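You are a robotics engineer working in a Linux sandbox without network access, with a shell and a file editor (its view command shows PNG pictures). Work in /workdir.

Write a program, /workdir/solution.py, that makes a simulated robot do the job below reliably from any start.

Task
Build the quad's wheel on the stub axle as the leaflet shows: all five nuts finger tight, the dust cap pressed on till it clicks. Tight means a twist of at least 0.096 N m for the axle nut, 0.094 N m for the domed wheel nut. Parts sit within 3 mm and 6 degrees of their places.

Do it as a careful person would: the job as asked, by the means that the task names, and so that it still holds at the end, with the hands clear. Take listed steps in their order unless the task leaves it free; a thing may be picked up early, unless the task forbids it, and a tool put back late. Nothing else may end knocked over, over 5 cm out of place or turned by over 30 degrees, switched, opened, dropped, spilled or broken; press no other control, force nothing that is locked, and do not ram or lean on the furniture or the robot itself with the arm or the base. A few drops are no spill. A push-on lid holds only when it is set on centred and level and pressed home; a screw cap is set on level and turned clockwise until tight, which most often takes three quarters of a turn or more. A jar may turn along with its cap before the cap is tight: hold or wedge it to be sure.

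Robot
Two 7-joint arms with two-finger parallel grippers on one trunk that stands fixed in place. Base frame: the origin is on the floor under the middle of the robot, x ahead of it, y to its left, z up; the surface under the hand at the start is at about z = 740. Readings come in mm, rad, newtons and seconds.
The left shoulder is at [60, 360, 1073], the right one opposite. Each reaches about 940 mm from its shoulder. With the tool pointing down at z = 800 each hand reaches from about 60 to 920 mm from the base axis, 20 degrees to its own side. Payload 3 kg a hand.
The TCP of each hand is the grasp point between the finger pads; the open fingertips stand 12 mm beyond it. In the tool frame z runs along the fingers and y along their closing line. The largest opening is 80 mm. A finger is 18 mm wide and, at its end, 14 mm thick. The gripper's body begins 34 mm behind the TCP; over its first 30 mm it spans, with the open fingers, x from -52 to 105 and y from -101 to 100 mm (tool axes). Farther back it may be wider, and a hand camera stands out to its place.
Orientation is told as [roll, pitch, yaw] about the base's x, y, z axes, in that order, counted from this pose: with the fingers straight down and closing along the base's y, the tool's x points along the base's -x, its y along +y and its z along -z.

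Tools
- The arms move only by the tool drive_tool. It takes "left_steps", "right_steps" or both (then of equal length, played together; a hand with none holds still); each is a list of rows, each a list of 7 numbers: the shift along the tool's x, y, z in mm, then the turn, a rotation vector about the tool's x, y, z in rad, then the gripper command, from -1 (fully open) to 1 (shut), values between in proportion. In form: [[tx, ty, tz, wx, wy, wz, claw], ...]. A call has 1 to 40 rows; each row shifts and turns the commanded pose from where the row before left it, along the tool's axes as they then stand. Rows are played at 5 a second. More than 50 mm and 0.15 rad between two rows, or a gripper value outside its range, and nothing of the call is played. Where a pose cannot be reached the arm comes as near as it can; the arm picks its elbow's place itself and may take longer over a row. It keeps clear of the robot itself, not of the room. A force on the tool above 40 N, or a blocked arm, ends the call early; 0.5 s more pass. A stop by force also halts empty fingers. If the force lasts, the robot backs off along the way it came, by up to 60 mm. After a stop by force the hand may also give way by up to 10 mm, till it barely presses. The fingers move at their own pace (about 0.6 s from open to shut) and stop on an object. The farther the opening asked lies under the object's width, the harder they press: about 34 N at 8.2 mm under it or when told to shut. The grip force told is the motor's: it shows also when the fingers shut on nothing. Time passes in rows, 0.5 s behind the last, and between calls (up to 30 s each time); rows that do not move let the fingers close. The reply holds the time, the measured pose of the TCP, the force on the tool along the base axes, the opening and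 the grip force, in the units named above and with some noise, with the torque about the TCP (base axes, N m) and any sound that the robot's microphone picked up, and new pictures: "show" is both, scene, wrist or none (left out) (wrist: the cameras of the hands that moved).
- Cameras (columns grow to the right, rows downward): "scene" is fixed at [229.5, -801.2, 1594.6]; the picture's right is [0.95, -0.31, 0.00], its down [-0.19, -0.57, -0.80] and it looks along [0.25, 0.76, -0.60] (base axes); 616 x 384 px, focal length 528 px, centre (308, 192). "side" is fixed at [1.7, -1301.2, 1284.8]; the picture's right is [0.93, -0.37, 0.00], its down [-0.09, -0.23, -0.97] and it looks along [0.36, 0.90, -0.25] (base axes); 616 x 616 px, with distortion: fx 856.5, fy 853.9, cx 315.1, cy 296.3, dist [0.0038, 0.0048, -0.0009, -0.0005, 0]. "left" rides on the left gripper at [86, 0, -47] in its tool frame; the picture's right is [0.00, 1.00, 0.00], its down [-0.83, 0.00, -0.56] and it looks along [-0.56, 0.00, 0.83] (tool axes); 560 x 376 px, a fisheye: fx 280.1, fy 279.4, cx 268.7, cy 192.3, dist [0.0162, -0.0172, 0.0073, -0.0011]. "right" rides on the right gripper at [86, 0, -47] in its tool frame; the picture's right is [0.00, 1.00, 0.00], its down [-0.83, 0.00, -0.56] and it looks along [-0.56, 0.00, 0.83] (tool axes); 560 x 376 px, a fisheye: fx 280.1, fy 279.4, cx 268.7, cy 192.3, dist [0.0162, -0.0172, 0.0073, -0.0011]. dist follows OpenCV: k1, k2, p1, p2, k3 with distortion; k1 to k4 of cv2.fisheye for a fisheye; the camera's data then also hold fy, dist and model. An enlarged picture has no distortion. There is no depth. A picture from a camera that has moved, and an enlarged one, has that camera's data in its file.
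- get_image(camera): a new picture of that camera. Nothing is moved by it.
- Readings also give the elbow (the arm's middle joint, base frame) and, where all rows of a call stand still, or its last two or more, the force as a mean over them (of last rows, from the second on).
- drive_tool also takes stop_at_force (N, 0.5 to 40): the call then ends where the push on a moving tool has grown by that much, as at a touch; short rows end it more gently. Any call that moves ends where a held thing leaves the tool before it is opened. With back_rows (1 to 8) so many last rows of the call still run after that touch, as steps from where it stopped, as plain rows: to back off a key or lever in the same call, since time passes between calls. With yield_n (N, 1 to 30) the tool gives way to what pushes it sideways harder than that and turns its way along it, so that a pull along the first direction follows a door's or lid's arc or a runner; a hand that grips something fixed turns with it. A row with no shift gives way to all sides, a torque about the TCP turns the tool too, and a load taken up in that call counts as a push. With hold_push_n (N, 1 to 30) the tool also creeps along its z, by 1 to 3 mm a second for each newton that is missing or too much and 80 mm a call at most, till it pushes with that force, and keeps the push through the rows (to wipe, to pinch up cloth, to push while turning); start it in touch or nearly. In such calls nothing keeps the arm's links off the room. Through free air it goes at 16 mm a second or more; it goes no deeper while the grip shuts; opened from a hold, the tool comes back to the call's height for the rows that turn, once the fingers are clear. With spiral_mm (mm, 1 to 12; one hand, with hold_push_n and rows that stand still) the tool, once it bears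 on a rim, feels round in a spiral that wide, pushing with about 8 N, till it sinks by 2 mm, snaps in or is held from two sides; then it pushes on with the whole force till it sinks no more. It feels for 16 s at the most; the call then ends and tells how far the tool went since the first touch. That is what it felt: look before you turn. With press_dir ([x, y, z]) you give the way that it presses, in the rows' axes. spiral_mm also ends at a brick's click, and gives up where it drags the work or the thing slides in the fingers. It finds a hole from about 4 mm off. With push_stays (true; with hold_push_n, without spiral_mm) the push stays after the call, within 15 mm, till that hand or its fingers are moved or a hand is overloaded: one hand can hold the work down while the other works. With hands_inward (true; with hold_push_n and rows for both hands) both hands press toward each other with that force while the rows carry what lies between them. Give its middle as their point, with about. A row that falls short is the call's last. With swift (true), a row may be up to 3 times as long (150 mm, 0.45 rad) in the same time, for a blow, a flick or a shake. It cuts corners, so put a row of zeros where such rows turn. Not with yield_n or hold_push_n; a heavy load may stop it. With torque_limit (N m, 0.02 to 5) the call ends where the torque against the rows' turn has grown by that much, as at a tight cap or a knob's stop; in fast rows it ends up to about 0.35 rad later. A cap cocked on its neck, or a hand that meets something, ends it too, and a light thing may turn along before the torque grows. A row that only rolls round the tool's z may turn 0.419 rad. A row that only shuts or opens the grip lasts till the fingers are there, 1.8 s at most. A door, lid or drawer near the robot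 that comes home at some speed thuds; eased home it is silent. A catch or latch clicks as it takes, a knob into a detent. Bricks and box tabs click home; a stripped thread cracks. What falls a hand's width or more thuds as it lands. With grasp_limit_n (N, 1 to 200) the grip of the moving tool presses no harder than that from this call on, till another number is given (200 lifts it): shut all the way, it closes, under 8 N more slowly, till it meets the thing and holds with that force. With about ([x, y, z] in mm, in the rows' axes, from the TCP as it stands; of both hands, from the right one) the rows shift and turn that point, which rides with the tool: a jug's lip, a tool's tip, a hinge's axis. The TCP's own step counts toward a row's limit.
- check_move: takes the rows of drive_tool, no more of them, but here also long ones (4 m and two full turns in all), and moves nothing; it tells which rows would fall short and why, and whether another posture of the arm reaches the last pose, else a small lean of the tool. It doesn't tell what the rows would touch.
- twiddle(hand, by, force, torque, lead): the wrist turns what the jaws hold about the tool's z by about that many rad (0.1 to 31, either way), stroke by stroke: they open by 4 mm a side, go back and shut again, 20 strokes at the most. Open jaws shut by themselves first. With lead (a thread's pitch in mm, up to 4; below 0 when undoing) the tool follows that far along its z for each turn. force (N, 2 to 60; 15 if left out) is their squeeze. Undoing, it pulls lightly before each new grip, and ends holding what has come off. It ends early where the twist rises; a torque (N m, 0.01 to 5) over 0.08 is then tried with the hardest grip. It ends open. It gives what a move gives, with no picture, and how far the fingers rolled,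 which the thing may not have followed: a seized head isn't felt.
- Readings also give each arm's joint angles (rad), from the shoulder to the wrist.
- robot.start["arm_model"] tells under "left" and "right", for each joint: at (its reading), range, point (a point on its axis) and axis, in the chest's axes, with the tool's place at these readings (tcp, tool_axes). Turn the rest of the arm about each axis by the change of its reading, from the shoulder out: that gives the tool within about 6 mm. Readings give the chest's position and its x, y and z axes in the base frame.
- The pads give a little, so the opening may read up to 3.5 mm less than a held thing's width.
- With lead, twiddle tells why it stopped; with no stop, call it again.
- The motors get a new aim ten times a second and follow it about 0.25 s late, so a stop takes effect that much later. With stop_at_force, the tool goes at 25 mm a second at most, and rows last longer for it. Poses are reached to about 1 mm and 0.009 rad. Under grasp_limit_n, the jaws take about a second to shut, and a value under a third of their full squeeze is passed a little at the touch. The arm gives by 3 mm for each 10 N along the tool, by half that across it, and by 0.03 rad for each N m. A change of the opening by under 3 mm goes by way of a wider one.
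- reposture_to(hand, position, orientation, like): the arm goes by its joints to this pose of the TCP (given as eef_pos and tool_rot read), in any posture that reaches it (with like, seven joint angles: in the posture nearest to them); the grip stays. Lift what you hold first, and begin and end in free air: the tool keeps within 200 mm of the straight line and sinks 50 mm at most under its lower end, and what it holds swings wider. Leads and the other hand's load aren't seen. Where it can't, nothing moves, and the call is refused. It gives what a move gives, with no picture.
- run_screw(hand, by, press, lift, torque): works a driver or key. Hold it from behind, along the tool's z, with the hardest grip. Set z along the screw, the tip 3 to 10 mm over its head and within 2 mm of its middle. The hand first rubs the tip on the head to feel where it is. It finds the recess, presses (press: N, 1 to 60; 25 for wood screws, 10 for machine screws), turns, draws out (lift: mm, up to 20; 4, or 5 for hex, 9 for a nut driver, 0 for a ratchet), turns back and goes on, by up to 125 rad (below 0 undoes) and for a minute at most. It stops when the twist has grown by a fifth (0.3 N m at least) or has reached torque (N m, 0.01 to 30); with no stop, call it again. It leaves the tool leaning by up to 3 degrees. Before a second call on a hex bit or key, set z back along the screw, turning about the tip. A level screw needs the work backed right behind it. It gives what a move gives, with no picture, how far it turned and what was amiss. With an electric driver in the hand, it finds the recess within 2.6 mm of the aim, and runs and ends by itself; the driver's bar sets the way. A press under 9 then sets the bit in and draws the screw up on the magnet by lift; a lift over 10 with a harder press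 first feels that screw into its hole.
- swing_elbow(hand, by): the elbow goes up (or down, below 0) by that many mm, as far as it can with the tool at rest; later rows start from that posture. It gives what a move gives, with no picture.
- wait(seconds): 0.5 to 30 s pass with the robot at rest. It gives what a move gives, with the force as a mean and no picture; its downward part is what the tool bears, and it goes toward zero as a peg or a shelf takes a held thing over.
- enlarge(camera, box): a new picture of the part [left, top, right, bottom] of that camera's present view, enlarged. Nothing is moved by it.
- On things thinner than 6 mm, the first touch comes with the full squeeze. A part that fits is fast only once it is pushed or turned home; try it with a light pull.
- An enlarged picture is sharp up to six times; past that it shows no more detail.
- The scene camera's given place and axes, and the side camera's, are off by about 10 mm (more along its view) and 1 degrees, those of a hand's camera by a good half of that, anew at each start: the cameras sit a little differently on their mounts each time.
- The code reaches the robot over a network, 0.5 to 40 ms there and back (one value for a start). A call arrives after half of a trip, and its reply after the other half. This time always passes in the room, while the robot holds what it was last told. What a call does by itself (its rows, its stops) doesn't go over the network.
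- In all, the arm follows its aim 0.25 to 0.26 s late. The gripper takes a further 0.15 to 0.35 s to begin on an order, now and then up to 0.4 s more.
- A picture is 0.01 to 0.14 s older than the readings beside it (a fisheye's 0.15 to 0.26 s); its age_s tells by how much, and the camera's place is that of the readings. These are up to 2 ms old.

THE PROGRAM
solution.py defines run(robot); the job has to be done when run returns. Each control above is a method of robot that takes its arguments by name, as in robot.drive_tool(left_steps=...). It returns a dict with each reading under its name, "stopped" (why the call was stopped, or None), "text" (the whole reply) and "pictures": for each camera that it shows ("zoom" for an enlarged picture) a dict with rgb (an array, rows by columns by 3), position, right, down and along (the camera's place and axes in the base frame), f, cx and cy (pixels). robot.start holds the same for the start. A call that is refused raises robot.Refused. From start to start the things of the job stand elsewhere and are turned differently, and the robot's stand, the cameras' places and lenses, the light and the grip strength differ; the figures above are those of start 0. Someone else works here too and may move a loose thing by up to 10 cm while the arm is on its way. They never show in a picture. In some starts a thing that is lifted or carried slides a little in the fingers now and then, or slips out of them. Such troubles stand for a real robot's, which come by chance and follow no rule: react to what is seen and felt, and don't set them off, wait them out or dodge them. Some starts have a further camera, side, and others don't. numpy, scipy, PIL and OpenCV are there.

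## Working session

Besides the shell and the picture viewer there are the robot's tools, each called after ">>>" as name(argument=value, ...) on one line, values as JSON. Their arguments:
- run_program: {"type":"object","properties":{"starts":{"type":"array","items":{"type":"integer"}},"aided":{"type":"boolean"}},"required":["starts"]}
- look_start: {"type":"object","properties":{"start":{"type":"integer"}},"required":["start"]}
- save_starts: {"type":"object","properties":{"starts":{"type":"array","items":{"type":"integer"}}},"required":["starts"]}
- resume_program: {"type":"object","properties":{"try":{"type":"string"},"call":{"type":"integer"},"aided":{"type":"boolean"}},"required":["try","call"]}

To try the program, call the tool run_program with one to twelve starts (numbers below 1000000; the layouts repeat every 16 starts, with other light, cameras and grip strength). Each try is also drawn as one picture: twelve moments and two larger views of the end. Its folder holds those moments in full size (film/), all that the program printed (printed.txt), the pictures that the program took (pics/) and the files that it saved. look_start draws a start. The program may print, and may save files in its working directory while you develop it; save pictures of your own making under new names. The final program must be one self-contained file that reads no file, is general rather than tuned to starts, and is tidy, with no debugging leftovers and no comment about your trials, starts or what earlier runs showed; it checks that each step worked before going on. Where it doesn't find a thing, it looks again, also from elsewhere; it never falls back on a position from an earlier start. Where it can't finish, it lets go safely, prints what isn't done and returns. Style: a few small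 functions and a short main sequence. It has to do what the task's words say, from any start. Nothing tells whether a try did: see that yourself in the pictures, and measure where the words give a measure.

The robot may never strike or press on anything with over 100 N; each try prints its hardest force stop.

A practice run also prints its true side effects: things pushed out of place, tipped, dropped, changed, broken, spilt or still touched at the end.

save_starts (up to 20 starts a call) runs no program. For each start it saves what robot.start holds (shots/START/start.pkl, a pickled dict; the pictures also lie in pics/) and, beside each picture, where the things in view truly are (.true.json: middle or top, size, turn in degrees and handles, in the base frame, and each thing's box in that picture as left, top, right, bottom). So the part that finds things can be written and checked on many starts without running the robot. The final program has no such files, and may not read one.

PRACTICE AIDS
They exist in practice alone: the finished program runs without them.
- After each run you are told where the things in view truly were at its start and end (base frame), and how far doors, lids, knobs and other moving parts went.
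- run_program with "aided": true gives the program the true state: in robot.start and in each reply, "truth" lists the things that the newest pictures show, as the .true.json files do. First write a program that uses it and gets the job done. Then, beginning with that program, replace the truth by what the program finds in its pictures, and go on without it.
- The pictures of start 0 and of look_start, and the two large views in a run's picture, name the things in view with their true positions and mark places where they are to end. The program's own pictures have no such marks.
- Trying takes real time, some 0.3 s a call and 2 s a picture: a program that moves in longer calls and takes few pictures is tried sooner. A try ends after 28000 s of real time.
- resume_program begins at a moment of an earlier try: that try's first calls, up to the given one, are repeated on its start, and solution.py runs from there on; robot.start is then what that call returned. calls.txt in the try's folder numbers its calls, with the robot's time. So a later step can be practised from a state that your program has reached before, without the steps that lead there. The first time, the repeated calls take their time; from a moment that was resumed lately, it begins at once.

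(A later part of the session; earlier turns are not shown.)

>>> run_program(starts=[18,23,27,29], aided=true)

```text
start 18: the program ran to its end; ended at 1839 s after 1404 calls; force stops 0; side effects: none; picture: runs/028_start18/film.png
truly, at the start (base frame, mm): brass collar middle [766.0, 241.0, 744.0], turned -161.0 degrees; distance tube middle [461.0, 355.0, 750.0], turned 11.0 degrees; wheel bearing middle [508.0, 245.0, 745.0], turned 177.0 degrees; wheel bearing middle [472.0, 191.0, 745.0], turned 24.0 degrees; wheel hub middle [517.0, -77.0, 766.0], turned -96.0 degrees; red rim half middle [732.0, 61.0, 751.0], turned -86.0 degrees; red rim half middle [573.0, 63.0, 751.0], turned -87.0 degrees; knobbly tyre middle [671.0, 468.0, 769.0], turned 97.0 degrees; axle nut middle [543.0, 177.0, 745.0], turned -15.0 degrees; domed wheel nut middle [553.0, 215.0, 754.0], turned 86.0 degrees; domed wheel nut middle [442.0, 105.0, 754.0], turned -175.0 degrees; domed wheel nut middle [751.0, 177.0, 754.0], turned 9.0 degrees; domed wheel nut middle [660.0, -61.0, 754.0], turned 43.0 degrees; black dust cap middle [760.0, -97.0, 753.0], turned 128.0 degrees; brass brush holder middle [461.0, -162.0, 747.0], turned -10.0 degrees; brass brush holder middle [521.0, -162.0, 747.0], turned 5.0 degrees
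truly, at the end (base frame, mm): brass collar middle [638.0, 245.0, 764.0], turned -147.0 degrees; distance tube middle [638.0, 245.0, 788.0], turned 2.0 degrees; wheel bearing middle [638.0, 245.0, 773.0], turned -178.0 degrees; wheel bearing middle [638.0, 245.0, 803.0], turned -9.0 degrees; wheel hub middle [639.0, 245.0, 794.0], turned -69.0 degrees; red rim half middle [638.0, 245.0, 794.0], turned -69.0 degrees; red rim half middle [638.0, 246.0, 817.0], turned -71.0 degrees; knobbly tyre middle [638.0, 245.0, 805.0], turned 32.0 degrees; axle nut middle [638.0, 245.0, 813.0], turned -175.0 degrees; domed wheel nut middle [625.0, 215.0, 822.0], turned 154.0 degrees; domed wheel nut middle [608.0, 259.0, 822.0], turned -86.0 degrees; domed wheel nut middle [652.0, 275.0, 822.0], turned -85.0 degrees; domed wheel nut middle [669.0, 232.0, 822.0], turned 141.0 degrees; black dust cap middle [639.0, 245.0, 821.0], turned 121.0 degrees; motor bearing middle [458.0, -397.0, 745.0], turned -90.0 degrees; motor bearing middle [458.0, -332.0, 745.0], turned -90.0 degrees
t 1838.5

start 23: the program ran to its end; ended at 1796 s after 1404 calls; force stops 1, the hardest at 40 N; side effects: none; picture: runs/028_start23/film.png
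truly, at the start (base frame, mm): brass collar middle [498.0, 347.0, 744.0], turned 54.0 degrees; distance tube middle [557.0, 470.0, 750.0], turned -35.0 degrees; wheel bearing middle [569.0, 323.0, 745.0], turned 112.0 degrees; wheel bearing middle [500.0, 164.0, 745.0], turned -173.0 degrees; wheel hub middle [688.0, -77.0, 766.0], turned -91.0 degrees; red rim half middle [786.0, 77.0, 751.0], turned -93.0 degrees; red rim half middle [618.0, 90.0, 751.0], turned -101.0 degrees; knobbly tyre middle [727.0, 445.0, 769.0], turned 89.0 degrees; axle nut middle [782.0, 173.0, 745.0], turned -2.0 degrees; domed wheel nut middle [600.0, -99.0, 754.0], turned -138.0 degrees; domed wheel nut middle [519.0, 66.0, 754.0], turned -176.0 degrees; domed wheel nut middle [790.0, 217.0, 754.0], turned -29.0 degrees; domed wheel nut middle [845.0, -123.0, 754.0], turned -115.0 degrees; black dust cap middle [595.0, -47.0, 753.0], turned 112.0 degrees; copper-wound armature middle [748.0, -187.0, 809.0], turned -90.0 degrees; brass brush holder middle [571.0, -162.0, 747.0], turned 5.0 degrees
truly, at the end (base frame, mm): brass collar middle [688.0, 245.0, 764.0], turned 37.0 degrees; distance tube middle [688.0, 245.0, 788.0], turned -86.0 degrees; wheel bearing middle [688.0, 245.0, 803.0], turned 46.0 degrees; wheel bearing middle [688.0, 245.0, 773.0], turned 171.0 degrees; wheel hub middle [688.0, 244.0, 794.0], turned -74.0 degrees; red rim half middle [688.0, 244.0, 794.0], turned -75.0 degrees; red rim half middle [688.0, 244.0, 817.0], turned -167.0 degrees; knobbly tyre middle [689.0, 244.0, 805.0], turned 21.0 degrees; axle nut middle [688.0, 245.0, 813.0], turned -173.0 degrees; domed wheel nut middle [704.0, 273.0, 822.0], turned -37.0 degrees; domed wheel nut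 middle [659.0, 260.0, 822.0], turned -89.0 degrees; domed wheel nut middle [717.0, 228.0, 822.0], turned 21.0 degrees; domed wheel nut middle [845.0, -123.0, 754.0], turned -115.0 degrees; black dust cap middle [595.0, -47.0, 753.0], turned 112.0 degrees; motor bearing middle [508.0, -397.0, 745.0], turned -90.0 degrees; motor bearing middle [508.0, -332.0, 745.0], turned -90.0 degrees
Stopped: no hand can get at the domed nut. Not fitted: domed nut, dust cap.
t 1796.0

start 27: the program ran to its end; ended at 822 s after 540 calls; force stops 0; side effects: none; picture: runs/028_start27/film.png
truly, at the start (base frame, mm): brass collar middle [842.0, 232.0, 744.0], turned -56.0 degrees; distance tube middle [831.0, 176.0, 750.0], turned 110.0 degrees; wheel bearing middle [572.0, -5.0, 745.0], turned 128.0 degrees; wheel bearing middle [584.0, 247.0, 745.0], turned 151.0 degrees; wheel hub middle [684.0, -63.0, 766.0], turned 130.0 degrees; red rim half middle [831.0, 50.0, 751.0], turned -100.0 degrees; red rim half middle [637.0, 126.0, 751.0], turned -177.0 degrees; knobbly tyre middle [739.0, 500.0, 769.0], turned -93.0 degrees; axle nut middle [528.0, 295.0, 745.0], turned -120.0 degrees; domed wheel nut middle [539.0, -105.0, 754.0], turned -65.0 degrees; domed wheel nut middle [731.0, 358.0, 754.0], turned -132.0 degrees; domed wheel nut middle [578.0, -119.0, 754.0], turned 33.0 degrees; domed wheel nut middle [791.0, -114.0, 754.0], turned -122.0 degrees; black dust cap middle [527.0, 136.0, 753.0], turned -22.0 degrees; brass brush holder middle [561.0, -162.0, 747.0], turned -10.0 degrees; brass brush holder middle [621.0, -162.0, 747.0], turned 5.0 degrees
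truly, at the end (base frame, mm): brass collar middle [738.0, 245.0, 764.0], turned -53.0 degrees; distance tube middle [738.0, 245.0, 788.0], turned 113.0 degrees; wheel bearing middle [738.0, 245.0, 773.0], turned 154.0 degrees; wheel bearing middle [738.0, 245.0, 803.0], turned 129.0 degrees; wheel hub middle [738.0, 245.0, 794.0], turned 135.0 degrees; red rim half middle [831.0, 50.0, 751.0], turned -100.0 degrees; red rim half middle [637.0, 126.0, 751.0], turned -177.0 degrees; knobbly tyre middle [673.0, 469.0, 769.0], turned -92.0 degrees; axle nut middle [738.0, 245.0, 813.0], turned 7.0 degrees; domed wheel nut middle [539.0, -105.0, 754.0], turned -65.0 degrees; domed wheel nut middle [731.0, 358.0, 754.0], turned -132.0 degrees; domed wheel nut middle [578.0, -119.0, 754.0], turned 33.0 degrees; domed wheel nut middle [791.0, -114.0, 754.0], turned -122.0 degrees; black dust cap middle [527.0, 136.0, 753.0], turned -22.0 degrees; motor bearing middle [558.0, -397.0, 745.0], turned -90.0 degrees; motor bearing middle [558.0, -332.0, 745.0], turned -90.0 degrees
Stopped: the domed nut is no longer where it was seen. Not fitted: lower rim half, tyre, upper rim half, domed nut, domed nut, domed nut, domed nut, dust cap.
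t 822.0

start 29: the program ran to its end; ended at 1857 s after 1319 calls; force stops 0; side effects: none; picture: runs/028_start29/film.png
truly, at the start (base frame, mm): brass collar middle [666.0, 320.0, 744.0], turned -78.0 degrees; distance tube middle [660.0, 109.0, 750.0], turned -112.0 degrees; wheel bearing middle [671.0, -2.0, 745.0], turned -137.0 degrees; wheel bearing middle [598.0, -53.0, 745.0], turned -172.0 degrees; wheel hub middle [747.0, -125.0, 766.0], turned -86.0 degrees; red rim half middle [788.0, 7.0, 751.0], turned -95.0 degrees; red rim half middle [794.0, 209.0, 751.0], turned 102.0 degrees; knobbly tyre middle [699.0, 465.0, 769.0], turned 0.0 degrees; axle nut middle [624.0, 322.0, 745.0], turned 94.0 degrees; domed wheel nut middle [643.0, 61.0, 754.0], turned -176.0 degrees; domed wheel nut middle [608.0, 96.0, 754.0], turned 51.0 degrees; domed wheel nut middle [650.0, -172.0, 754.0], turned -70.0 degrees; domed wheel nut middle [547.0, 139.0, 754.0], turned 74.0 degrees; black dust cap middle [532.0, 85.0, 753.0], turned 114.0 degrees; copper-wound armature middle [748.0, -237.0, 809.0], turned -90.0 degrees; brass brush holder middle [571.0, -212.0, 747.0], turned 5.0 degrees
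truly, at the end (base frame, mm): brass collar middle [688.0, 195.0, 764.0], turned -87.0 degrees; distance tube middle [688.0, 195.0, 788.0], turned -169.0 degrees; wheel bearing middle [688.0, 195.0, 803.0], turned 153.0 degrees; wheel bearing middle [688.0, 195.0, 773.0], turned -171.0 degrees; wheel hub middle [689.0, 195.0, 794.0], turned -86.0 degrees; red rim half middle [689.0, 195.0, 794.0], turned -86.0 degrees; red rim half middle [688.0, 195.0, 817.0], turned 92.0 degrees; knobbly tyre middle [688.0, 195.0, 805.0], turned -89.0 degrees; axle nut middle [688.0, 195.0, 814.0], turned -57.0 degrees; domed wheel nut middle [714.0, 173.0, 822.0], turned -131.0 degrees; domed wheel nut middle [664.0, 216.0, 822.0], turned 14.0 degrees; domed wheel nut middle [667.0, 170.0, 822.0], turned 30.0 degrees; domed wheel nut middle [711.0, 219.0, 822.0], turned 84.0 degrees; black dust cap middle [689.0, 195.0, 821.0], turned 123.0 degrees; motor bearing middle [508.0, -382.0, 745.0], turned -90.0 degrees; motor bearing middle [508.0, -447.0, 745.0], turned -90.0 degrees
t 1857.5
```

```bash
cd /workdir; cat my/pl2.txt; cat my/nt.sh; cut -c1-230 runs/028_start18/notes.txt | grep -v stroke
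```

```text
027_start4 distance tube [['ance tube', 'l', 23, 0.0, ('->', [-202, 10], [-15, -324])]] left 8.0 1.9
027_start4 domed nut [['domed nut', 'l', 6, 0.0, ('->', [-128, -237], [-195, 180])]] left 6.0 2.0
027_start4 dust cap [['dust cap', 'l', 14, 0.0, ('->', [-99, 63], [-195, 180])]] left 8.9 3.9
027_start4 dust cap [['dust cap', 'l', 11, 0.0, ('->', [-99, 63], [-195, 180])]] left 8.9 2.0
027_start5 distance tube [['ance tube', 'l', 20, 0.0, ('->', [-162, -3], [-150, 135])]] left 8.4 1.3
027_start5 domed nut [['wheel hub', 'l', 13, 0.0, ('->', [8, -336], [21, -297])], ['wheel hub', 'l', 43, 0.0, ('->', [21, -297], [129, 90])], ['domed nut', 'l', 12, 0.12, ('->', [-32, -409], [-168, -270])]] left 0.0 4.0
027_start5 dust cap [['dust cap', 'l', 26, 0.0, ('->', [-139, 73], [-159, -270])]] left 6.8 2.4
027_start5 dust cap [['dust cap', 'l', 26, 0.0, ('->', [-139, 73], [-186, -171])]] left 7.9 0.8
026_start0 distance tube [['ance tube', 'l', 10, 0.25, ('->', [-147, 296], [-150, 144])]] left 6.4 0.4
026_start0 domed nut [['domed nut', 'l', 21, 0.0, ('->', [-27, -295], [-123, -261])]] left 8.4 0.6
026_start0 dust cap [['dust cap', 'l', 31, 0.0, ('->', [120, 33], [-123, -270])]] left 6.9 1.2
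026_start0 dust cap [['dust cap', 'l', 29, 0.0, ('->', [120, 33], [-123, -261])]] left 8.9 0.7
026_start6 distance tube [['ance tube', 'l', 3, 0.5, ('->', [-102, 56], [12, -351])]] left 8.4 1.3
026_start6 domed nut [['domed nut', 'l', 9, 0.0, ('->', [-48, -96], [-177, 243])]] left 7.6 0.9
026_start6 dust cap [['dust cap', 'l', 13, 0.12, ('->', [129, -33], [-177, 243])]] left 8.3 1.2
026_start6 dust cap [['dust cap', 'l', 20, 0.25, ('->', [129, -33], [-177, 243])]] left 7.3 0.6
026_start9 distance tube [['ance tube', 'l', 8, 0.0, ('->', [-42, -286], [-186, -63])]] left 6.4 0.6
026_start9 domed nut FAIL there is no free spot for the domed nut 1.6
026_start9 dust cap [['dust cap', 'r', 11, 0.0, ('->', [-24, -378], [-132, -360])]] right 6.2 1.5
026_start9 dust cap FAIL there is no free spot for the dust cap 1.2
026_start14 distance tube [['ance tube', 'l', 16, 0.25, ('->', [144, -16], [-168, 144])]] left 8.4 1.1
026_start14 domed nut [['domed nut', 'l', 21, 0.0, ('->', [-198, 44], [-195, 198])]] left 8.4 1.8
026_start14 dust cap [] right 8.9 0.0
026_start14 dust cap [['dust cap', 'l', 21, 0.0, ('->', [-108, -31], [-186, 198])]] left 7.0 1.1
grep -v "  peck\|  stroke\|^CAL\|^TOUCH\|  hub \|twists" runs/$1/notes.txt | sed -e 's/  */ /g' -e 's/stopped in row [0-9]* (left hand)://' -e 's/; the commanded pose[a-z A-Z,'"'"']*//' | cut -c1-${2:-150}
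CAL left [ -1.4    0.12   0.56 -12.21  -6.81   6.68  -0.22  -0.2  637.97 245.31 740.45   1.57] 9 35 35.0 0.29
TOUCH 740.20 [-0.1 -0.6 -0.2]
CAL left [ -1.4    0.17   0.74 -12.16  -6.96   7.21  -0.06   0.11 637.91 245.34 740.2    1.57] 9 35 35.0 0.30
CAL right [ -8.55   3.34   5.45  -5.65   1.37   8.79   1.07   0.49 637.91 245.34 740.2    1.57] 5 19 19.0 0.19
110 survey: missing [] []
146 hover brass collar  left [766.73 240.88 740.2 ] [ 0.45 -0.22  0.  ] 0.97 lean 0.00
158 held brass collar [0.25 0.15 0.  ] 0.0 0.87 w 20.6 [638.9  245.11 105.9 ] [([638.0, 245.0], 106.0, 1)]
166   peck [0.4 0.1 8.4] [-0.2 -1.1 -0.3]
170   peck [0.2 0.  2.6] [ 0.8 -0.9 -0.4]
172 sunk [-0.09 -0.47 -0.2 ] [ 2.4 -0.5  0.2]
179 inspect brass collar [-0.16  0.07  0.19] 0.76 True [('s collar', [638.0, 245.0], 20.0, -164.0, 0)]
185 hover wheel bearing  left [507.48 245.65 740.2 ] [-0.8  0.5  0. ] 0.92 lean 0.00
198 held wheel bearing [-0.26  0.24 -0.  ] 0.0 0.77 w 30.2 [638.04 245.79 105.2 ] [([638.0, 246.0], 105.0, 0)]
206   peck [ 0.45 -0.63  9.  ] [-0.6  0.1 -0.4]
208   peck [0.45 0.37 8.6 ] [-0.6 -0.1 -0.3]
212 sunk [-0.36  0.44 -0.5 ] [-0.8 -0.8 -0.2]
218 inspect wheel bearing [-0.13  0.29 -0.39] 0.83 True [('s collar', [638.0, 245.0], 20.0, -164.0, 0), (' bearing', [638.0, 245.0], 28.0, -179.0, 0)]
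226 hover distance tube  left [461.13 354.79 740.2 ] [-0.47  0.61  0.  ] 0.94 lean 0.00
239 held distance tube [-0.53  0.3   0.  ] 0.0 0.71 w 17.2 [637.37 245.24 105.4 ] [([638.0, 245.0], 105.0, 0)]
247   peck [-0.17  0.07 10.6 ] [-1.   0.4  0.1]
249   peck [ 0.13 -0.03 11.1 ] [-0.5  0.2 -0.3]
254 sunk [-0.02  0.19  0.8 ] [0.  0.3 1. ]
259 inspect distance tube [-0.32  0.37 -0.21] 0.89 True [('nce tube', [638.0, 245.0], 38.0, 0.0, 0), (' bearing', [638.0, 245.0], 28.0, -179.0, 0)]
267 hover wheel hub  left [517.3  -76.22 740.2 ] [-0.13  0.44  0.03] 0.81 lean 0.00
283 held wheel hub [ 0.46  0.03 -0.  ] -0.01 0.76 w 40.4 [637.14 245.09 105.  ] [([637.0, 245.0], 105.0, 0)]
300 sunk [ 0.44  0.65 -0.1 ] [ 0.1 -0.3 -2.4]
307   hub [ 0.34 -0.18 27.34] 90 0.58
307 inspect wheel hub [ 0.1  -0.09 -0.79] 0.78 True [(' bearing', [638.0, 245.0], 28.0, -179.0, 0), ('heel hub', [638.0, 245.0], 28.0, -45.0, 0)]
316 hover wheel bearing  left [471.59 191.56 740.2 ] [-0.18  0.62  0.  ] 0.94 lean 0.01
330 held wheel bearing [0.2  0.16 0.  ] 0.0 0.79 w 30.2 [637.42 244.23 104.7 ] [([638.0, 244.0], 104.0, 0)]
337 sunk [ 0.2  -0.09 -0.2 ] [-0.5  0.1 -0.1]
348   hub [ 0.24 -0.1  27.67] -1 0.63
348 inspect wheel bearing [-0.53  0.11 -0.34] 0.61 True [(' bearing', [638.0, 245.0], 58.0, 19.0, 0), ('heel hub', [638.0, 245.0], 28.0, -45.0, 0)]
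356 hover axle nut  left [543.13 176.76 740.2 ] [0.55 0.34 0.01] 0.76 lean 0.00
372 held axle nut [-0.61  0.22  0.  ] -0.03 0.91 w 16.3 [638.68 245.44 105.3 ] [([639.0, 246.0], 105.0, 1)]
376 sunk [ 0.2  -0.32 -0.3 ] [-0.1 -0.2  0.3]
380 first 76.6 -5.24 [-0.8  1.4  2.9] 
   twists [0.15, 0.19, 0.17] w 16.1 z 74.1 F [ 0.1 -0.1  0.2]
475   hub [ 0.25 -0.44 27.54] 0 0.66
475 inspect axle nut [-0.17 -0.14  0.12] 0.98 True [('heel hub', [638.0, 245.0], 28.0, -45.0, 0), ('axle nut', [638.0, 245.0], 68.0, -175.0, 0)]
475 ferry domed nut [553.41 214.31] to [478.91 182.34] gap 12.2
486 hover domed nut  left [553.58 214.42 740.2 ] [0.17 0.11 0.  ] 0.90 lean 0.38
518 hover lower rim half  left [731.97  60.52 740.2 ] [ 0.04 -0.39  0.02] 0.96 lean 0.01
534 held lower rim half [0.85 0.22 0.  ] -0.01 0.87 w 15.1 [637.86 244.28 104.3 ] [([637.0, 244.0], 104.0, 179)]
543 sunk [0.44 0.14 0.  ] [-0.4 -1.  -1.1]
550   hub [-0.35  0.19 27.93] 89 0.67
550 inspect lower rim half [0.01 0.17 0.52] 0.69 True [('rim half', [638.0, 245.0], 43.0, -47.0, 180), ('axle nut', [638.0, 245.0], 68.0, -175.0, 0)]
550 ferry domed nut [750.8  176.81] to [757.91 119.34] gap 11.7
564 hover domed nut  left [750.69 176.95 740.2 ] [-0.11  0.14  0.06] 0.94 lean 0.00
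595 hover tyre  left [671.37 468.29 740.2 ] [ 0.26 -0.14  0.  ] 0.89 lean 0.00
617 held tyre [ 0.47 -0.09 -0.  ] 0.0 0.6 w 75.2 [638.52 244.97 105.1 ] [([638.0, 245.0], 104.0, 1)]
632 sunk [-0.88 -0.32  0.1 ] [ 0.5  0.2 -4.6]
638   hub [-0.12  0.28 27.74] -1 0.75
638 inspect tyre [-0.74 -0.02  0.42] 0.71 True [('bly tyre', [637.0, 246.0], 36.0, 55.0, 0), ('axle nut', [638.0, 245.0], 68.0, -175.0, 0)]
647 hover upper rim half  left [573.23  61.86 740.2 ] [ 0.75 -0.94 -0.  ] 0.78 lean 0.00
663 held upper rim half [0.6  0.14 0.  ] -0.04 0.65 w 68.1 [638.17 245.46 105.2 ] [([638.0, 246.0], 104.0, 0)]
671 sunk [-0.08 -0.12  0.4 ] [ 0.1  0.4 -0.1]
677   hub [-0.31  0.05 27.43] -1 0.79
677 inspect upper rim half [-0.48  0.45  0.75] 0.83 True [('bly tyre', [637.0, 246.0], 36.0, 55.0, 0), ('axle nut', [638.0, 245.0], 68.0, -175.0, 0)]
689 hover domed nut  left [659.79 -61.21 740.2 ] [ 0.02 -0.3  -0.1 ] 0.92 lean 0.00
706 held domed nut [-0.15  0.14  0.  ] 0.09 0.94 w 12.2 [671.77 245.15 103.6 ] [([672.0, 245.0], 104.0, 0)]
712 sunk [0.24 0.48 0.  ] [ 0.3 -0.5  2.1]
716 first 74.1 -5.25 [-0.9  0.   3.4] 
   twists [0.01, 0.1, 0.12, 0.17, 0.12] w 12.3 z 88.0 F [-1.7 -5.1 -0.7]
805   hub [-0.53  0.49 27.7 ] 83 0.72
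805 inspect domed nut [0.06 0.05 0.14] 0.82 True [('heel nut', [670.0, 242.0], 68.0, 156.0, 0)]
814 hover domed nut  left [442.11 104.68 740.2 ] [0.31 0.49 0.04] 0.87 lean 0.00
828 held domed nut [ 0.13  0.3  -0.  ] 0.02 0.94 w 12.1 [605.02 249.73 105.6 ] [([605.0, 249.0], 105.0, 0)]
833 sunk [-0.15  0.25  0.1 ] [-0.1 -0.5 -0.2]
838 first 74.0 -5.24 [-0.2 -0.9  3.5] 
   twists [0.02, 0.0, 0.02, -0.01, -0.01, 0.02, -0.02, -0.02, 0.01, -0.04, -0.01, -0.02, 0.03, -0.01, 0.03, -0.01, 0.01, -0.01, 0.01, 0.05, 0.01] w 13.2 z 87.6 F [3.9 0.  0.8]
   twists [0.01, 0.09, 0.1, 0.13, 0.16, 0.17] w 13.1 z 88.3 F [ 1.9  5.4 -0.3]
946   hub [-0.37 -0.83 28.05] 79 0.7
946 inspect domed nut [-0.01  0.01  0.22] 0.84 True [('heel nut', [605.0, 251.0], 68.0, -73.0, 0)]
961 hover domed nut  left [757.16 119.11 740.2 ] [-0.75 -0.23 -0.01] 0.81 lean 0.01
980 held domed nut [-0.06  0.08  0.  ] 0.01 0.94 w 12.3 [644.6 277.  106.3] [([645.0, 277.0], 106.0, 0)]
985 sunk [0.17 0.62 0.5 ] [-0.3  0.1  0.4]
990 first 74.3 -5.25 [0.3 1.4 2.2] 
   twists [-0.01, 0.01, -0.02, 0.03, -0.02, -0.02, -0.01, 0.0, -0.04, 0.03, 0.0, 0.0, -0.01, -0.03, -0.02, -0.05, -0.02, -0.03, 0.01, 0.0, -0.01] w 12.4 z 88.4 F [-0.1  1.2  0.1]
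   twists [0.03, 0.02, 0.05, 0.03, -0.01, 0.04, -0.01, -0.01, -0.04, 0.0, 0.01, -0.01, 0.01, -0.02, 0.02, 0.03, 0.02, 0.0, 0.04, -0.02, 0.0] w 12.3 z 88.1 F [-0.1  0.   0.3]
   twists [0.0, 0.03, 0.03, -0.01, 0.01, 0.04, 0.0, -0.04, -0.01, -0.02, -0.01, 0.02, 0.05, 0.03, 0.04, 0.08, 0.03, 0.04, 0.07, 0.01, 0.03] w 12.2 z 87.8 F [ 3.  -1.8  0.1]
   twists [0.04, 0.01, 0.02, -0.01, -0.04, 0.01, 0.01, -0.04, 0.01, 0.01, 0.0, -0.01, 0.0, 0.03, -0.01, 0.0, -0.06, -0.01, 0.02, -0.02, 0.0] w 12.3 z 88.3 F [-0.3 -0.5 -0.7]
   twists [0.01, -0.06, -0.02, 0.01, 0.03, 0.01, 0.01, 0.0, -0.01, 0.0, -0.01, -0.01, 0.01, 0.02, 0.01, 0.0, 0.0, -0.01, 0.01, 0.02, 0.06] w 12.1 z 87.9 F [3.1 0.1 0.4]
   twists [-0.02, 0.02, 0.0, 0.0, -0.05, 0.02, 0.01, -0.03, -0.02, -0.01, 0.01, -0.01, -0.03, -0.01, 0.0, 0.0, 0.03, -0.02, -0.01, -0.01, -0.03] w 11.8 z 88.1 F [0.8 0.8 0.5]
   twists [-0.01, 0.01, 0.02, 0.02, -0.01, 0.03, 0.05, 0.03, -0.02, 0.03, 0.04, 0.04, 0.06, -0.01, 0.04, 0.04, 0.04, 0.04, 0.02, 0.01, 0.07] w 12.2 z 87.9 F [ 0.9 -0.3  0.9]
   twists [-0.01, -0.01, 0.0, 0.0, 0.02, 0.01, 0.01, 0.04, 0.01, 0.01, -0.05, 0.02, 0.02, -0.01, 0.03, -0.01, 0.0, 0.0, 0.04, -0.05, -0.03] w 12.0 z 88.3 F [-1.   0.5 -0.2]
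   twists [-0.02, 0.03, 0.01, 0.02, -0.02, 0.03, 0.02, 0.03, 0.01, -0.01, 0.0, -0.02, 0.0, -0.02, -0.02, -0.03, 0.01, -0.04, 0.01, 0.0, -0.01] w 12.1 z 88.4 F [-0.1 -0.2  0.4]
   twists [0.07, 0.09, 0.06, 0.14, 0.15, 0.17] w 12.3 z 88.2 F [ 6.  -2.3 -0.6]
1294   hub [-0.79 -0.06 27.76] 73 0.69
1294 inspect domed nut [-0.1  -0.03  0.07] 0.89 True [('heel nut', [647.0, 277.0], 68.0, -79.0, 0)]
1303 hover domed nut  left [478.63 182.53 740.2 ] [-0.27  0.19 -0.02] 0.96 lean 0.01
1318 held domed nut [-0.33 -0.   -0.  ] 0.13 0.82 w 12.2 [626.85 213.49 105.5 ] [([627.0, 214.0], 105.0, 1)]
1324 sunk [ 0.51 -0.48  0.5 ] [0.2 0.3 0. ]
1328 first 74.5 -5.24 [0.8 1.  1.8] 
   twists [0.0, -0.01, -0.02, 0.01, -0.03, 0.01, 0.05, 0.02, 0.07, 0.01, 0.01, 0.03, 0.05, 0.04, 0.02, 0.03, 0.03, 0.01, 0.03, 0.02, 0.01] w 12.3 z 87.9 F [-1.4  2.1 -0.5]
   twists [-0.03, 0.02, 0.03, 0.0, 0.07, 0.02, 0.01, 0.03, 0.0, 0.03, 0.06, 0.05, 0.03, 0.02, 0.1, 0.01, 0.01, 0.03, 0.05, 0.08, 0.03] w 12.5 z 87.9 F [-2.9  0.5  0.4]
   twists [-0.03, 0.01, -0.03, -0.01, 0.01, -0.02, 0.0, 0.07, 0.01, -0.02, 0.04, 0.01, 0.05, 0.01, 0.06, 0.0, 0.05, 0.01, 0.04, 0.08, 0.03] w 12.5 z 87.8 F [-3.2  1.4  0.5]
   twists [-0.03, 0.0, -0.03, 0.0, 0.01, 0.01, -0.04, 0.04, -0.03, -0.01, -0.05, -0.01, -0.02, 0.04, 0.04, -0.03, -0.04, -0.03, 0.0, -0.02, 0.0] w 12.2 z 88.4 F [ 0.5 -0.1  0.6]
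   twists [-0.02, 0.01, 0.01, 0.0, -0.02, -0.02, 0.0, -0.02, -0.03, -0.02, 0.01, 0.02, 0.04, 0.01, 0.02, 0.02, 0.04, 0.05, 0.04, 0.05, 0.01] w 12.2 z 87.8 F [-4.1  1.2 -0.3]
   twists [-0.03, -0.01, 0.03, -0.01, 0.01, 0.01, -0.02, 0.05, 0.03, 0.1, 0.07, 0.05, 0.05, 0.07, 0.05, 0.04, 0.06, 0.09, 0.07, 0.02, 0.03] w 12.3 z 88.1 F [-0.8 -0.1 -0.2]
   twists [-0.03, 0.0, -0.01, -0.01, 0.02, 0.03, 0.03, 0.0, 0.02, 0.0, 0.01, 0.02, 0.03, 0.03, -0.04, 0.01, 0.02, 0.0, -0.01, -0.01, 0.01] w 12.1 z 88.2 F [-1.9 -0.7  5. ]
   twists [0.02, 0.01, 0.01, -0.01, -0.02, 0.02, -0.01, 0.02, -0.05, -0.06, 0.01, 0.01, 0.02, -0.02, -0.03, 0.01, 0.03, -0.04, 0.04, 0.01, 0.05] w 12.0 z 88.1 F [-3.2 -0.6 -0.6]
   twists [0.0, -0.03, 0.04, -0.03, -0.03, 0.02, 0.0, -0.02, 0.02, 0.04, -0.01, 0.03, 0.06, 0.0, 0.02, -0.02, -0.04, -0.02, 0.01, 0.0, -0.04] w 12.2 z 88.2 F [ 0.3  0.5 -0.6]
   twists [-0.06, 0.03, -0.01, 0.01, 0.04, -0.01, -0.03, -0.03, -0.02, 0.03, -0.03, 0.0, 0.03, -0.02, 0.01, 0.0, 0.05, 0.0, 0.02, 0.06, 0.02] w 11.9 z 87.9 F [-1.   1.7 -0.2]
   twists [-0.02, -0.02, 0.0, -0.03, -0.01, -0.03, 0.0, 0.02, -0.01, -0.02, -0.01, -0.02, -0.02, 0.01, 0.01, -0.02, -0.01, 0.0, -0.01, -0.01, 0.0] w 12.0 z 88.7 F [ 0.1  0.6 -0.3]
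   twists [-0.02, 0.02, -0.01, -0.02, 0.0, 0.01, -0.02, 0.04, -0.02, 0.0, -0.02, 0.01, 0.04, -0.01, -0.01, 0.03, 0.02, 0.0, -0.03, -0.02, 0.01] w 12.0 z 88.0 F [-0.5 -0.2  2.9]
   twists [0.0, 0.0, 0.03, -0.01, -0.02, 0.01, -0.02, -0.04, -0.02, 0.01, 0.02, -0.01, -0.02, 0.0, 0.03, 0.04, -0.01, -0.01, -0.02, -0.01, -0.02] w 12.1 z 88.1 F [ 0.2 -0.6 -0.8]
   twists [0.04, 0.02, 0.12, 0.03, 0.1, 0.09, 0.13, 0.17, 0.16] w 12.1 z 88.2 F [-7.1  0.2  1.9]
1749   hub [ 0.45 -0.34 27.88] 66 0.71
1749 inspect domed nut [0.18 0.06 0.14] 0.86 True [('heel nut', [625.0, 215.0], 68.0, 154.0, 0)]
1749 ferry dust cap [760.31 -97.48] to [712.91 -42.66] gap 15.0
1763 hover dust cap  right [760.9  -96.49 740.2 ] [0.58 0.99 0.  ] 0.91 lean 0.00
1794 hover dust cap  left [713.5  -42.71 740.2 ] [ 0.59 -0.06  0.  ] 0.91 lean 0.01
1811 held dust cap [-0.67  0.27  0.  ] 0.0 0.78 w 30.4 [638.38 244.83 105.6 ] [([638.0, 245.0], 105.0, 0)]
1818 sunk [-0.22  0.38  0.2 ] [-0.4  0.5  3.4]
1827 press [ 1.04  0.5  -0.3 ] [-0.6  0.3  2.7] heard: snap | stopped in row 17 (left hand): the force on th snap
1834   hub [ 0.53  0.05 27.91] 66 0.55
1834 inspect dust cap [ 0.27 -0.21 -0.58] 0.83 True [('axle nut', [638.0, 245.0], 68.0, -175.0, 0), ('dust cap', [639.0, 245.0], 68.0, 121.0, 0)]
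```

```bash
cd /workdir; cut -c1-260 runs/028_start27/notes.txt | grep -v stroke; echo; cut -c1-260 runs/028_start23/notes.txt | grep -v stroke | grep -v "inspect\|  hub\|held\|sunk\|first"
```

```text
CAL left [  5.91  -5.13   5.32  -2.31  -4.59   9.19  -1.26   0.56 738.09 244.86 740.18   1.57] 7 28 28.0 0.26
TOUCH 740.00 [0.3 0.  0.6]
CAL left [  5.87  -5.12   5.47  -2.17  -4.61   9.65  -1.3    0.53 738.14 244.85 740.     1.57] 7 28 28.0 0.26
CAL right [ -0.9    0.91   4.22   5.39  11.48  -6.7   -1.43   1.05 738.14 244.85 740.     1.57] 4 15 15.0 0.23
102 survey: missing [] []
102 ferry brass collar [842.13 231.77] to [624.14 307.85] gap 12.3
138 hover brass collar  left [842.51 231.9  740.  ] [0.38 0.13 0.  ] 0.95 lean 0.12
169 hover brass collar  left [623.14 308.63 740.  ] [-1.    0.78  0.  ] 0.96 lean 0.00
180 held brass collar [-0.01 -0.   -0.  ] 0.0 0.99 w 20.7 [738.52 245.04 104.3 ] [([738.0, 245.0], 104.0, 0)]
190 sunk [ 0.15 -0.57 -0.7 ] [0.8 1.2 0.1]
196 inspect brass collar [ 0.11 -0.02  0.44] 0.73 True [('s collar', [738.0, 245.0], 20.0, -53.0, 0)]
203 hover wheel bearing  left [572.75  -5.31 740.  ] [-0.73  0.2   0.  ] 0.94 lean 0.01
216 held wheel bearing [ 0.47 -0.09 -0.  ] 0.0 0.78 w 30.2 [738.19 245.91 104.2 ] [([738.0, 246.0], 104.0, 0)]
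225 sunk [-0.16  0.21 -1.3 ] [ 0.2 -0.3 -0.3]
231 inspect wheel bearing [-0.14  0.08  0.15] 0.85 True [('s collar', [738.0, 245.0], 20.0, -53.0, 0), (' bearing', [738.0, 245.0], 28.0, 154.0, 0)]
231 ferry distance tube [832.03 175.35] to [759.14 136.85] gap 18.1
239 hover distance tube  left [831.68 175.51 740.  ] [-0.35  0.16  0.  ] 0.98 lean 0.12
266 hover distance tube  left [758.15 137.16 740.  ] [-0.99  0.31  0.  ] 0.94 lean 0.01
279 held distance tube [-0.95  0.07 -0.  ] 0.0 0.81 w 17.0 [737.96 245.57 104.7 ] [([738.0, 246.0], 105.0, 1)]
289 sunk [ 0.22 -0.17 -1.5 ] [-0.4  0.2 -0.8]
295 inspect distance tube [-0.21 -0.14  0.29] 0.82 True [('nce tube', [738.0, 245.0], 38.0, 113.0, 0), (' bearing', [738.0, 245.0], 28.0, 154.0, 0)]
302 hover wheel hub  left [683.45 -63.1  740.  ] [-0.86  0.41 -0.01] 0.85 lean 0.00
316 held wheel hub [ 0.19  0.12 -0.  ] -0.02 0.67 w 40.4 [737.78 244.77 104.8 ] [([738.0, 245.0], 105.0, 0)]
332 sunk [-0.38 -0.07 -0.1 ] [-0.3 -0.2 -2.8]
338   hub [ 0.68 -0.21 27.69] -1 0.63
338 inspect wheel hub [-0.04  0.1  -0.46] 0.9 True [(' bearing', [738.0, 245.0], 28.0, 154.0, 0), ('heel hub', [738.0, 245.0], 28.0, 134.0, 0)]
348 hover wheel bearing  left [584.2 246.7 740. ] [-0.22  0.05  0.  ] 0.97 lean 0.01
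360 held wheel bearing [ 0.16 -0.05 -0.  ] 0.0 0.73 w 30.1 [738.99 244.87 104.6 ] [([739.0, 245.0], 105.0, 0)]
367 sunk [-0.43 -0.17 -0.3 ] [ 0.3 -0.3 -0.5]
374   hub [ 0.61 -0.2  27.48] 89 0.65
374 inspect wheel bearing [-0.37  0.14 -0.95] 0.62 True [(' bearing', [738.0, 245.0], 58.0, 129.0, 0), ('heel hub', [738.0, 245.0], 28.0, 134.0, 0)]
382 hover axle nut  left [528.03 294.22 740.  ] [ 0.2  -0.31  0.02] 1.00 lean 0.00
397 held axle nut [-0.5  0.   0. ] -0.0 0.86 w 16.3 [738.22 245.27 105.  ] [([738.0, 245.0], 105.0, 0)]
402 sunk [-0.45  0.65 -0.3 ] [-0.5 -0.7 -0.5]
406 first 76.2 -5.24 [-3.5  1.9  3.8] 
   twists [0.13, 0.14, 0.44] w 16.3 z 74.3 F [-0.8  0.2 -1.2]
488   hub [ 0.48  0.36 27.52] 90 0.67
488 inspect axle nut [0.01 0.14 0.05] 0.98 True [('heel hub', [738.0, 245.0], 28.0, 135.0, 0), ('axle nut', [738.0, 245.0], 68.0, 7.0, 0)]
488 ferry domed nut [732.13 357.65] to [597.14 361.85] gap 12.1
501 hover domed nut  left [730.71 357.64 740.  ] [-1.42 -0.02 -0.29] 0.41 lean 0.00
501 TROUBLE the domed nut is no longer where it was seen  [731.4 357.3 814.2]
537 survey: missing [] []
537 ferry domed nut [732.01 357.61] to [570.14 325.85] gap 5.5
563 hover domed nut  left [731.15 357.74 740.  ] [-0.87  0.13  0.17] 0.52 lean 0.12
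563 TROUBLE the domed nut is no longer where it was seen  [731.3 357.8 816.1]
600 survey: missing [] []
600 ferry domed nut [731.27 356.94] to [570.14 316.85] gap 5.1
628 hover domed nut  left [727.92 356.97 740.  ] [-3.35  0.04 -0.01] 0.37 lean 0.12
628 TROUBLE the domed nut is no longer where it was seen  [730.7 357.3 814.1]
665 survey: missing [] []
665 ferry domed nut [732.29 357.4 ] to [831.14 415.85] gap 5.6
692 hover domed nut  left [731.71 357.28 740.  ] [-0.58 -0.13  0.63] 0.54 lean 0.12
692 TROUBLE the domed nut is no longer where it was seen  [733.5 356.6 814.8]
728 survey: missing [] []
728 ferry domed nut [731.93 357.17] to [570.14 325.85] gap 5.9
754 hover domed nut  left [731.71 357.58 740.  ] [-0.22  0.41  0.19] 0.41 lean 0.13
754 TROUBLE the domed nut is no longer where it was seen  [733.4 356.  815.8]
789 survey: missing [] []
789 ferry domed nut [731.9  357.06] to [570.14 316.85] gap 5.1
817 hover domed nut  left [731.07 358.31 740.  ] [-0.82  1.25  0.13] 0.38 lean 0.12
817 TROUBLE the domed nut is no longer where it was seen  [732.6 357.8 814.9]

CAL left [  3.58  -1.58  -2.59 -11.44  -5.16  -0.06  -1.12  -2.13 688.19 244.98 739.89  -0.  ] 9 35 35.0 0.28
TOUCH 739.90 [0.1 0.6 1.1]
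CAL left [  3.56  -1.58  -2.6  -11.36  -5.14  -0.05  -1.19  -2.22 688.21 244.97 739.9   -0.  ] 9 35 35.0 0.28
CAL right [  7.94   4.27 -11.31   4.43  -5.64 -10.08  -0.92  -0.8  688.21 244.97 739.9   -0.  ] 5 19 19.0 0.16
113 survey: missing [] []
150 hover brass collar  left [498.59 347.12 739.9 ] [ 0.28 -0.3   0.  ] 0.99 lean 0.00
191 hover wheel bearing  left [499.88 163.87 739.9 ] [-1.13  0.63  0.  ] 0.94 lean 0.00
211   peck [-0.03  0.34  8.4 ] [-0.7 -0.1 -1.2]
213   peck [0.77 0.34 9.2 ] [-0.7  0.6  0. ]
232 hover distance tube  left [557.14 469.79 739.9 ] [ 0.21 -0.1   0.  ] 0.83 lean 0.00
271 hover wheel hub  left [688.44 -76.99 739.9 ] [-0.44  1.05 -0.01] 0.81 lean 0.00
325 hover wheel bearing  left [568.59 323.4  739.9 ] [-0.52 -0.02  0.  ] 0.97 lean 0.00
365 hover axle nut  left [782.16 173.19 739.9 ] [-0.6   0.06  0.01] 0.94 lean 0.00
384   peck [1.11 0.01 5.5 ] [-0.4  0.7  0.4]
   twists [0.17, 0.14, 0.25] w 16.0 z 74.6 F [ 0.6 -0.1  0. ]
472 ferry domed nut [790.1  216.29] to [700.21  -7.03] gap 11.1
482 hover domed nut  left [790.2  216.39 739.9 ] [0.1  0.1  0.04] 0.92 lean 0.01
512 hover lower rim half  left [786.15  76.41 739.9 ] [-0.2  -0.22  0.  ] 0.94 lean 0.00
544 ferry upper rim half [619.05  89.98] to [619.21  46.97] gap 24.0
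561 hover upper rim half  right [617.85  90.94 739.9 ] [-1.2   0.97 -0.  ] 0.83 lean 0.01
603 hover tyre  left [727.35 444.99 739.9 ] [-0.2  -0.31  0.  ] 0.88 lean 0.01
652 hover upper rim half  left [618.59  46.58 739.9 ] [-0.62 -0.39 -0.  ] 0.90 lean 0.01
694 hover domed nut  left [700.03  -7.41 739.9 ] [-0.18 -0.38 -0.  ] 0.98 lean 0.01
   twists [-0.01, 0.0, -0.02, 0.0, 0.0, 0.03, 0.0, 0.0, 0.0, -0.02, 0.03, 0.03, 0.09, 0.03, 0.04, 0.06, 0.05, 0.12, 0.09, 0.07, 0.09] w 12.1 z 88.6 F [ 3.5 -4.7  0.1]
   twists [-0.03, 0.0, 0.03, 0.04, 0.01, 0.0, -0.02, 0.0, 0.01, 0.01, -0.02, 0.02, 0.02, -0.03, 0.01, 0.03, 0.03, 0.03, 0.01, -0.01, -0.01] w 12.2 z 88.2 F [ 3.7 -0.4  2.4]
   twists [-0.01, -0.02, 0.02, 0.02, -0.01, 0.02, -0.01, 0.01, 0.05, 0.01, 0.03, 0.01, 0.01, 0.04, 0.02, 0.01, -0.01, -0.04, -0.02, -0.03, 0.0] w 12.1 z 88.5 F [ 0.9  0.7 -0.2]
   twists [-0.01, -0.03, 0.02, -0.01, 0.01, 0.01, -0.01, 0.01, 0.0, 0.02, 0.03, 0.02, 0.03, 0.0, 0.0, 0.02, 0.02, 0.01, 0.02, 0.07, 0.0] w 12.3 z 88.7 F [ 4.  -1.6  1.5]
   twists [0.02, 0.15, 0.13, 0.14] w 12.3 z 88.3 F [-1.8 -3.2  0. ]
906 hover domed nut  left [519.19  66.29 739.9 ] [-0.37  0.61 -0.02] 0.96 lean 0.01
   twists [0.0, 0.04, 0.03, 0.0, -0.03, 0.02, -0.03, 0.0, -0.03, 0.0, 0.01, 0.04, 0.03, 0.02, 0.01, 0.0, 0.0, 0.0, -0.03, -0.03, 0.02] w 12.4 z 87.9 F [-0.9  0.2  2.9]
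   twists [0.06, 0.0, 0.03, 0.0, 0.02, 0.01, -0.01, 0.03, 0.03, 0.02, -0.05, -0.02, -0.02, -0.01, -0.02, 0.0, -0.01, 0.01, -0.02, -0.02, -0.01] w 14.1 z 87.7 F [ 3.9  0.4 -0.4]
   twists [-0.03, 0.02, 0.01, 0.01, -0.02, 0.0, 0.03, 0.03, 0.03, 0.04, 0.06, -0.02, 0.04, 0.02, 0.04, 0.06, 0.07, 0.06, 0.06, 0.11, 0.05] w 13.6 z 88.3 F [-5.8  6.1  4.5]
   twists [0.02, -0.01, -0.03, -0.02, 0.03, 0.02, -0.01, -0.01, -0.02, 0.02, 0.0, -0.01, 0.02, 0.01, 0.01, 0.02, 0.04, 0.02, -0.01, 0.03, 0.04] w 13.8 z 88.0 F [-2.8  2.3  4.4]
   twists [0.02, 0.0, 0.01, 0.0, 0.01, 0.01, -0.04, 0.0, -0.05, -0.03, -0.04, 0.01, 0.01, 0.0, 0.01, -0.02, 0.0, 0.05, 0.01, 0.0, -0.02] w 13.9 z 88.4 F [-0.2  0.7 -0.4]
   twists [0.01, 0.04, 0.0, 0.02, -0.01, 0.07, 0.08, 0.07, 0.07, 0.08, 0.12, 0.11, 0.11, 0.12, 0.07, 0.13, 0.11, 0.12, 0.1, 0.1, 0.12] w 12.3 z 88.2 F [-6.1  7.3  3.3]
   twists [0.04, 0.04, 0.01, -0.03, -0.03, -0.02, 0.03, -0.01, 0.04, 0.0, 0.05, 0.03, 0.02, 0.01, 0.04, 0.01, -0.02, 0.02, 0.03, 0.06, 0.03] w 12.2 z 88.1 F [-2.6  2.5  4. ]
   twists [0.01, -0.02, -0.03, -0.02, -0.01, 0.02, -0.01, 0.01, 0.02, 0.03, 0.01, 0.03, -0.02, 0.0, -0.01, 0.05, 0.03, 0.05, 0.03, 0.03, 0.02] w 12.4 z 88.0 F [-0.8  2.9  0.4]
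   twists [-0.04, -0.02, 0.01, 0.05, 0.04, 0.06, -0.03, 0.06, 0.03, 0.06, 0.05, -0.01, 0.04, -0.02, 0.13, 0.08, 0.05, 0.05, 0.11, 0.07, 0.08] w 12.2 z 88.0 F [-1.3  3.8  3.4]
   twists [0.0, 0.0, -0.02, -0.02, 0.02, 0.03, -0.01, 0.03, -0.01, 0.02, -0.04, 0.02, -0.02, -0.01, 0.03, -0.01, -0.01, 0.03, 0.0, 0.02, 0.0] w 12.5 z 87.6 F [ 2.8 -1.4 -0.6]
   twists [0.07, 0.11, 0.13, 0.2] w 12.2 z 88.2 F [ 2.9  5.4 -0.9]
1275 hover domed nut  left [599.7  -99.87 739.9 ] [0.02 0.1  0.32] 0.83 lean 0.00
   twists [0.01, 0.01, -0.02, -0.01, 0.0, 0.0, 0.02, 0.0, -0.02, -0.01, -0.03, -0.04, -0.01, -0.01, 0.02, -0.03, -0.02, 0.02, 0.05, 0.01, 0.03] w 12.5 z 87.9 F [ 1.4 -1.6  0.1]
   twists [0.01, 0.02, 0.03, 0.05, 0.03, 0.05, 0.02, 0.0, 0.03, 0.03, 0.05, 0.02, -0.01, 0.03, 0.02, 0.0, -0.02, 0.02, 0.0, 0.06, 0.04] w 12.1 z 88.0 F [2.7 1.1 0.3]
   twists [0.01, -0.02, -0.02, -0.02, 0.0, -0.06, 0.04, 0.01, -0.01, -0.02, -0.02, 0.0, 0.0, -0.01, 0.06, 0.04, 0.04, 0.06, 0.0, 0.01, 0.06] w 12.4 z 87.9 F [2.6 0.2 0.6]
   twists [0.01, 0.04, -0.01, 0.0, 0.05, -0.02, 0.01, -0.01, 0.01, -0.04, 0.0, 0.03, 0.0, 0.02, -0.02, 0.01, 0.01, -0.01, 0.0, -0.01, 0.01] w 12.0 z 88.1 F [0.4 0.3 0.4]
   twists [0.02, 0.05, 0.03, -0.01, -0.02, 0.03, 0.02, 0.01, 0.03, 0.04, 0.03, 0.01, -0.02, 0.02, 0.04, 0.06, 0.05, 0.04, 0.03, 0.03, 0.05] w 12.1 z 87.9 F [ 2.8 -0.3 -0.3]
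   twists [0.01, -0.02, -0.01, -0.02, 0.02, 0.0, 0.01, -0.03, 0.01, 0.02, 0.02, -0.02, 0.05, -0.01, 0.02, -0.01, 0.0, 0.05, 0.06, 0.01, 0.02] w 12.1 z 87.9 F [3.  2.  2.1]
   twists [0.05, -0.01, 0.0, 0.01, 0.01, 0.02, 0.03, 0.1, 0.02, 0.05, 0.02, 0.0, 0.04, -0.02, 0.01, -0.01, 0.04, -0.03, -0.01, 0.02, 0.0] w 12.3 z 88.2 F [0.5 1.5 2.3]
   twists [-0.02, -0.02, 0.02, -0.01, 0.03, 0.02, 0.02, -0.04, 0.0, 0.02, 0.01, 0.07, 0.09, 0.06, 0.12, 0.12, 0.09, 0.05, 0.07, 0.12, 0.09] w 12.3 z 87.9 F [ 5.8 -0.6  2.6]
   twists [0.16, 0.15, 0.2] w 12.4 z 88.3 F [ 6.  -2.1 -0.1]
1578 TROUBLE no hand can get at the domed nut stops so far: 1, the hardest at 40 N [670.9 302.4 888.9]
1615 survey: missing [] []
1615 TROUBLE no hand can get at the domed nut stops so far: 1, the hardest at 40 N [ 687.5  244.7 1019.9]
1658 survey: missing [] []
1658 TROUBLE no hand can get at the domed nut stops so far: 1, the hardest at 40 N [ 687.8  244.2 1020.7]
1698 survey: missing [] []
1698 TROUBLE no hand can get at the domed nut stops so far: 1, the hardest at 40 N [ 688.1  245.1 1019.9]
1741 survey: missing [] []
1741 TROUBLE no hand can get at the domed nut stops so far: 1, the hardest at 40 N [ 688.   245.  1019.5]
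1783 survey: missing [] []
1783 TROUBLE no hand can get at the domed nut stops so far: 1, the hardest at 40 N [ 687.8  245.7 1020.2]
```

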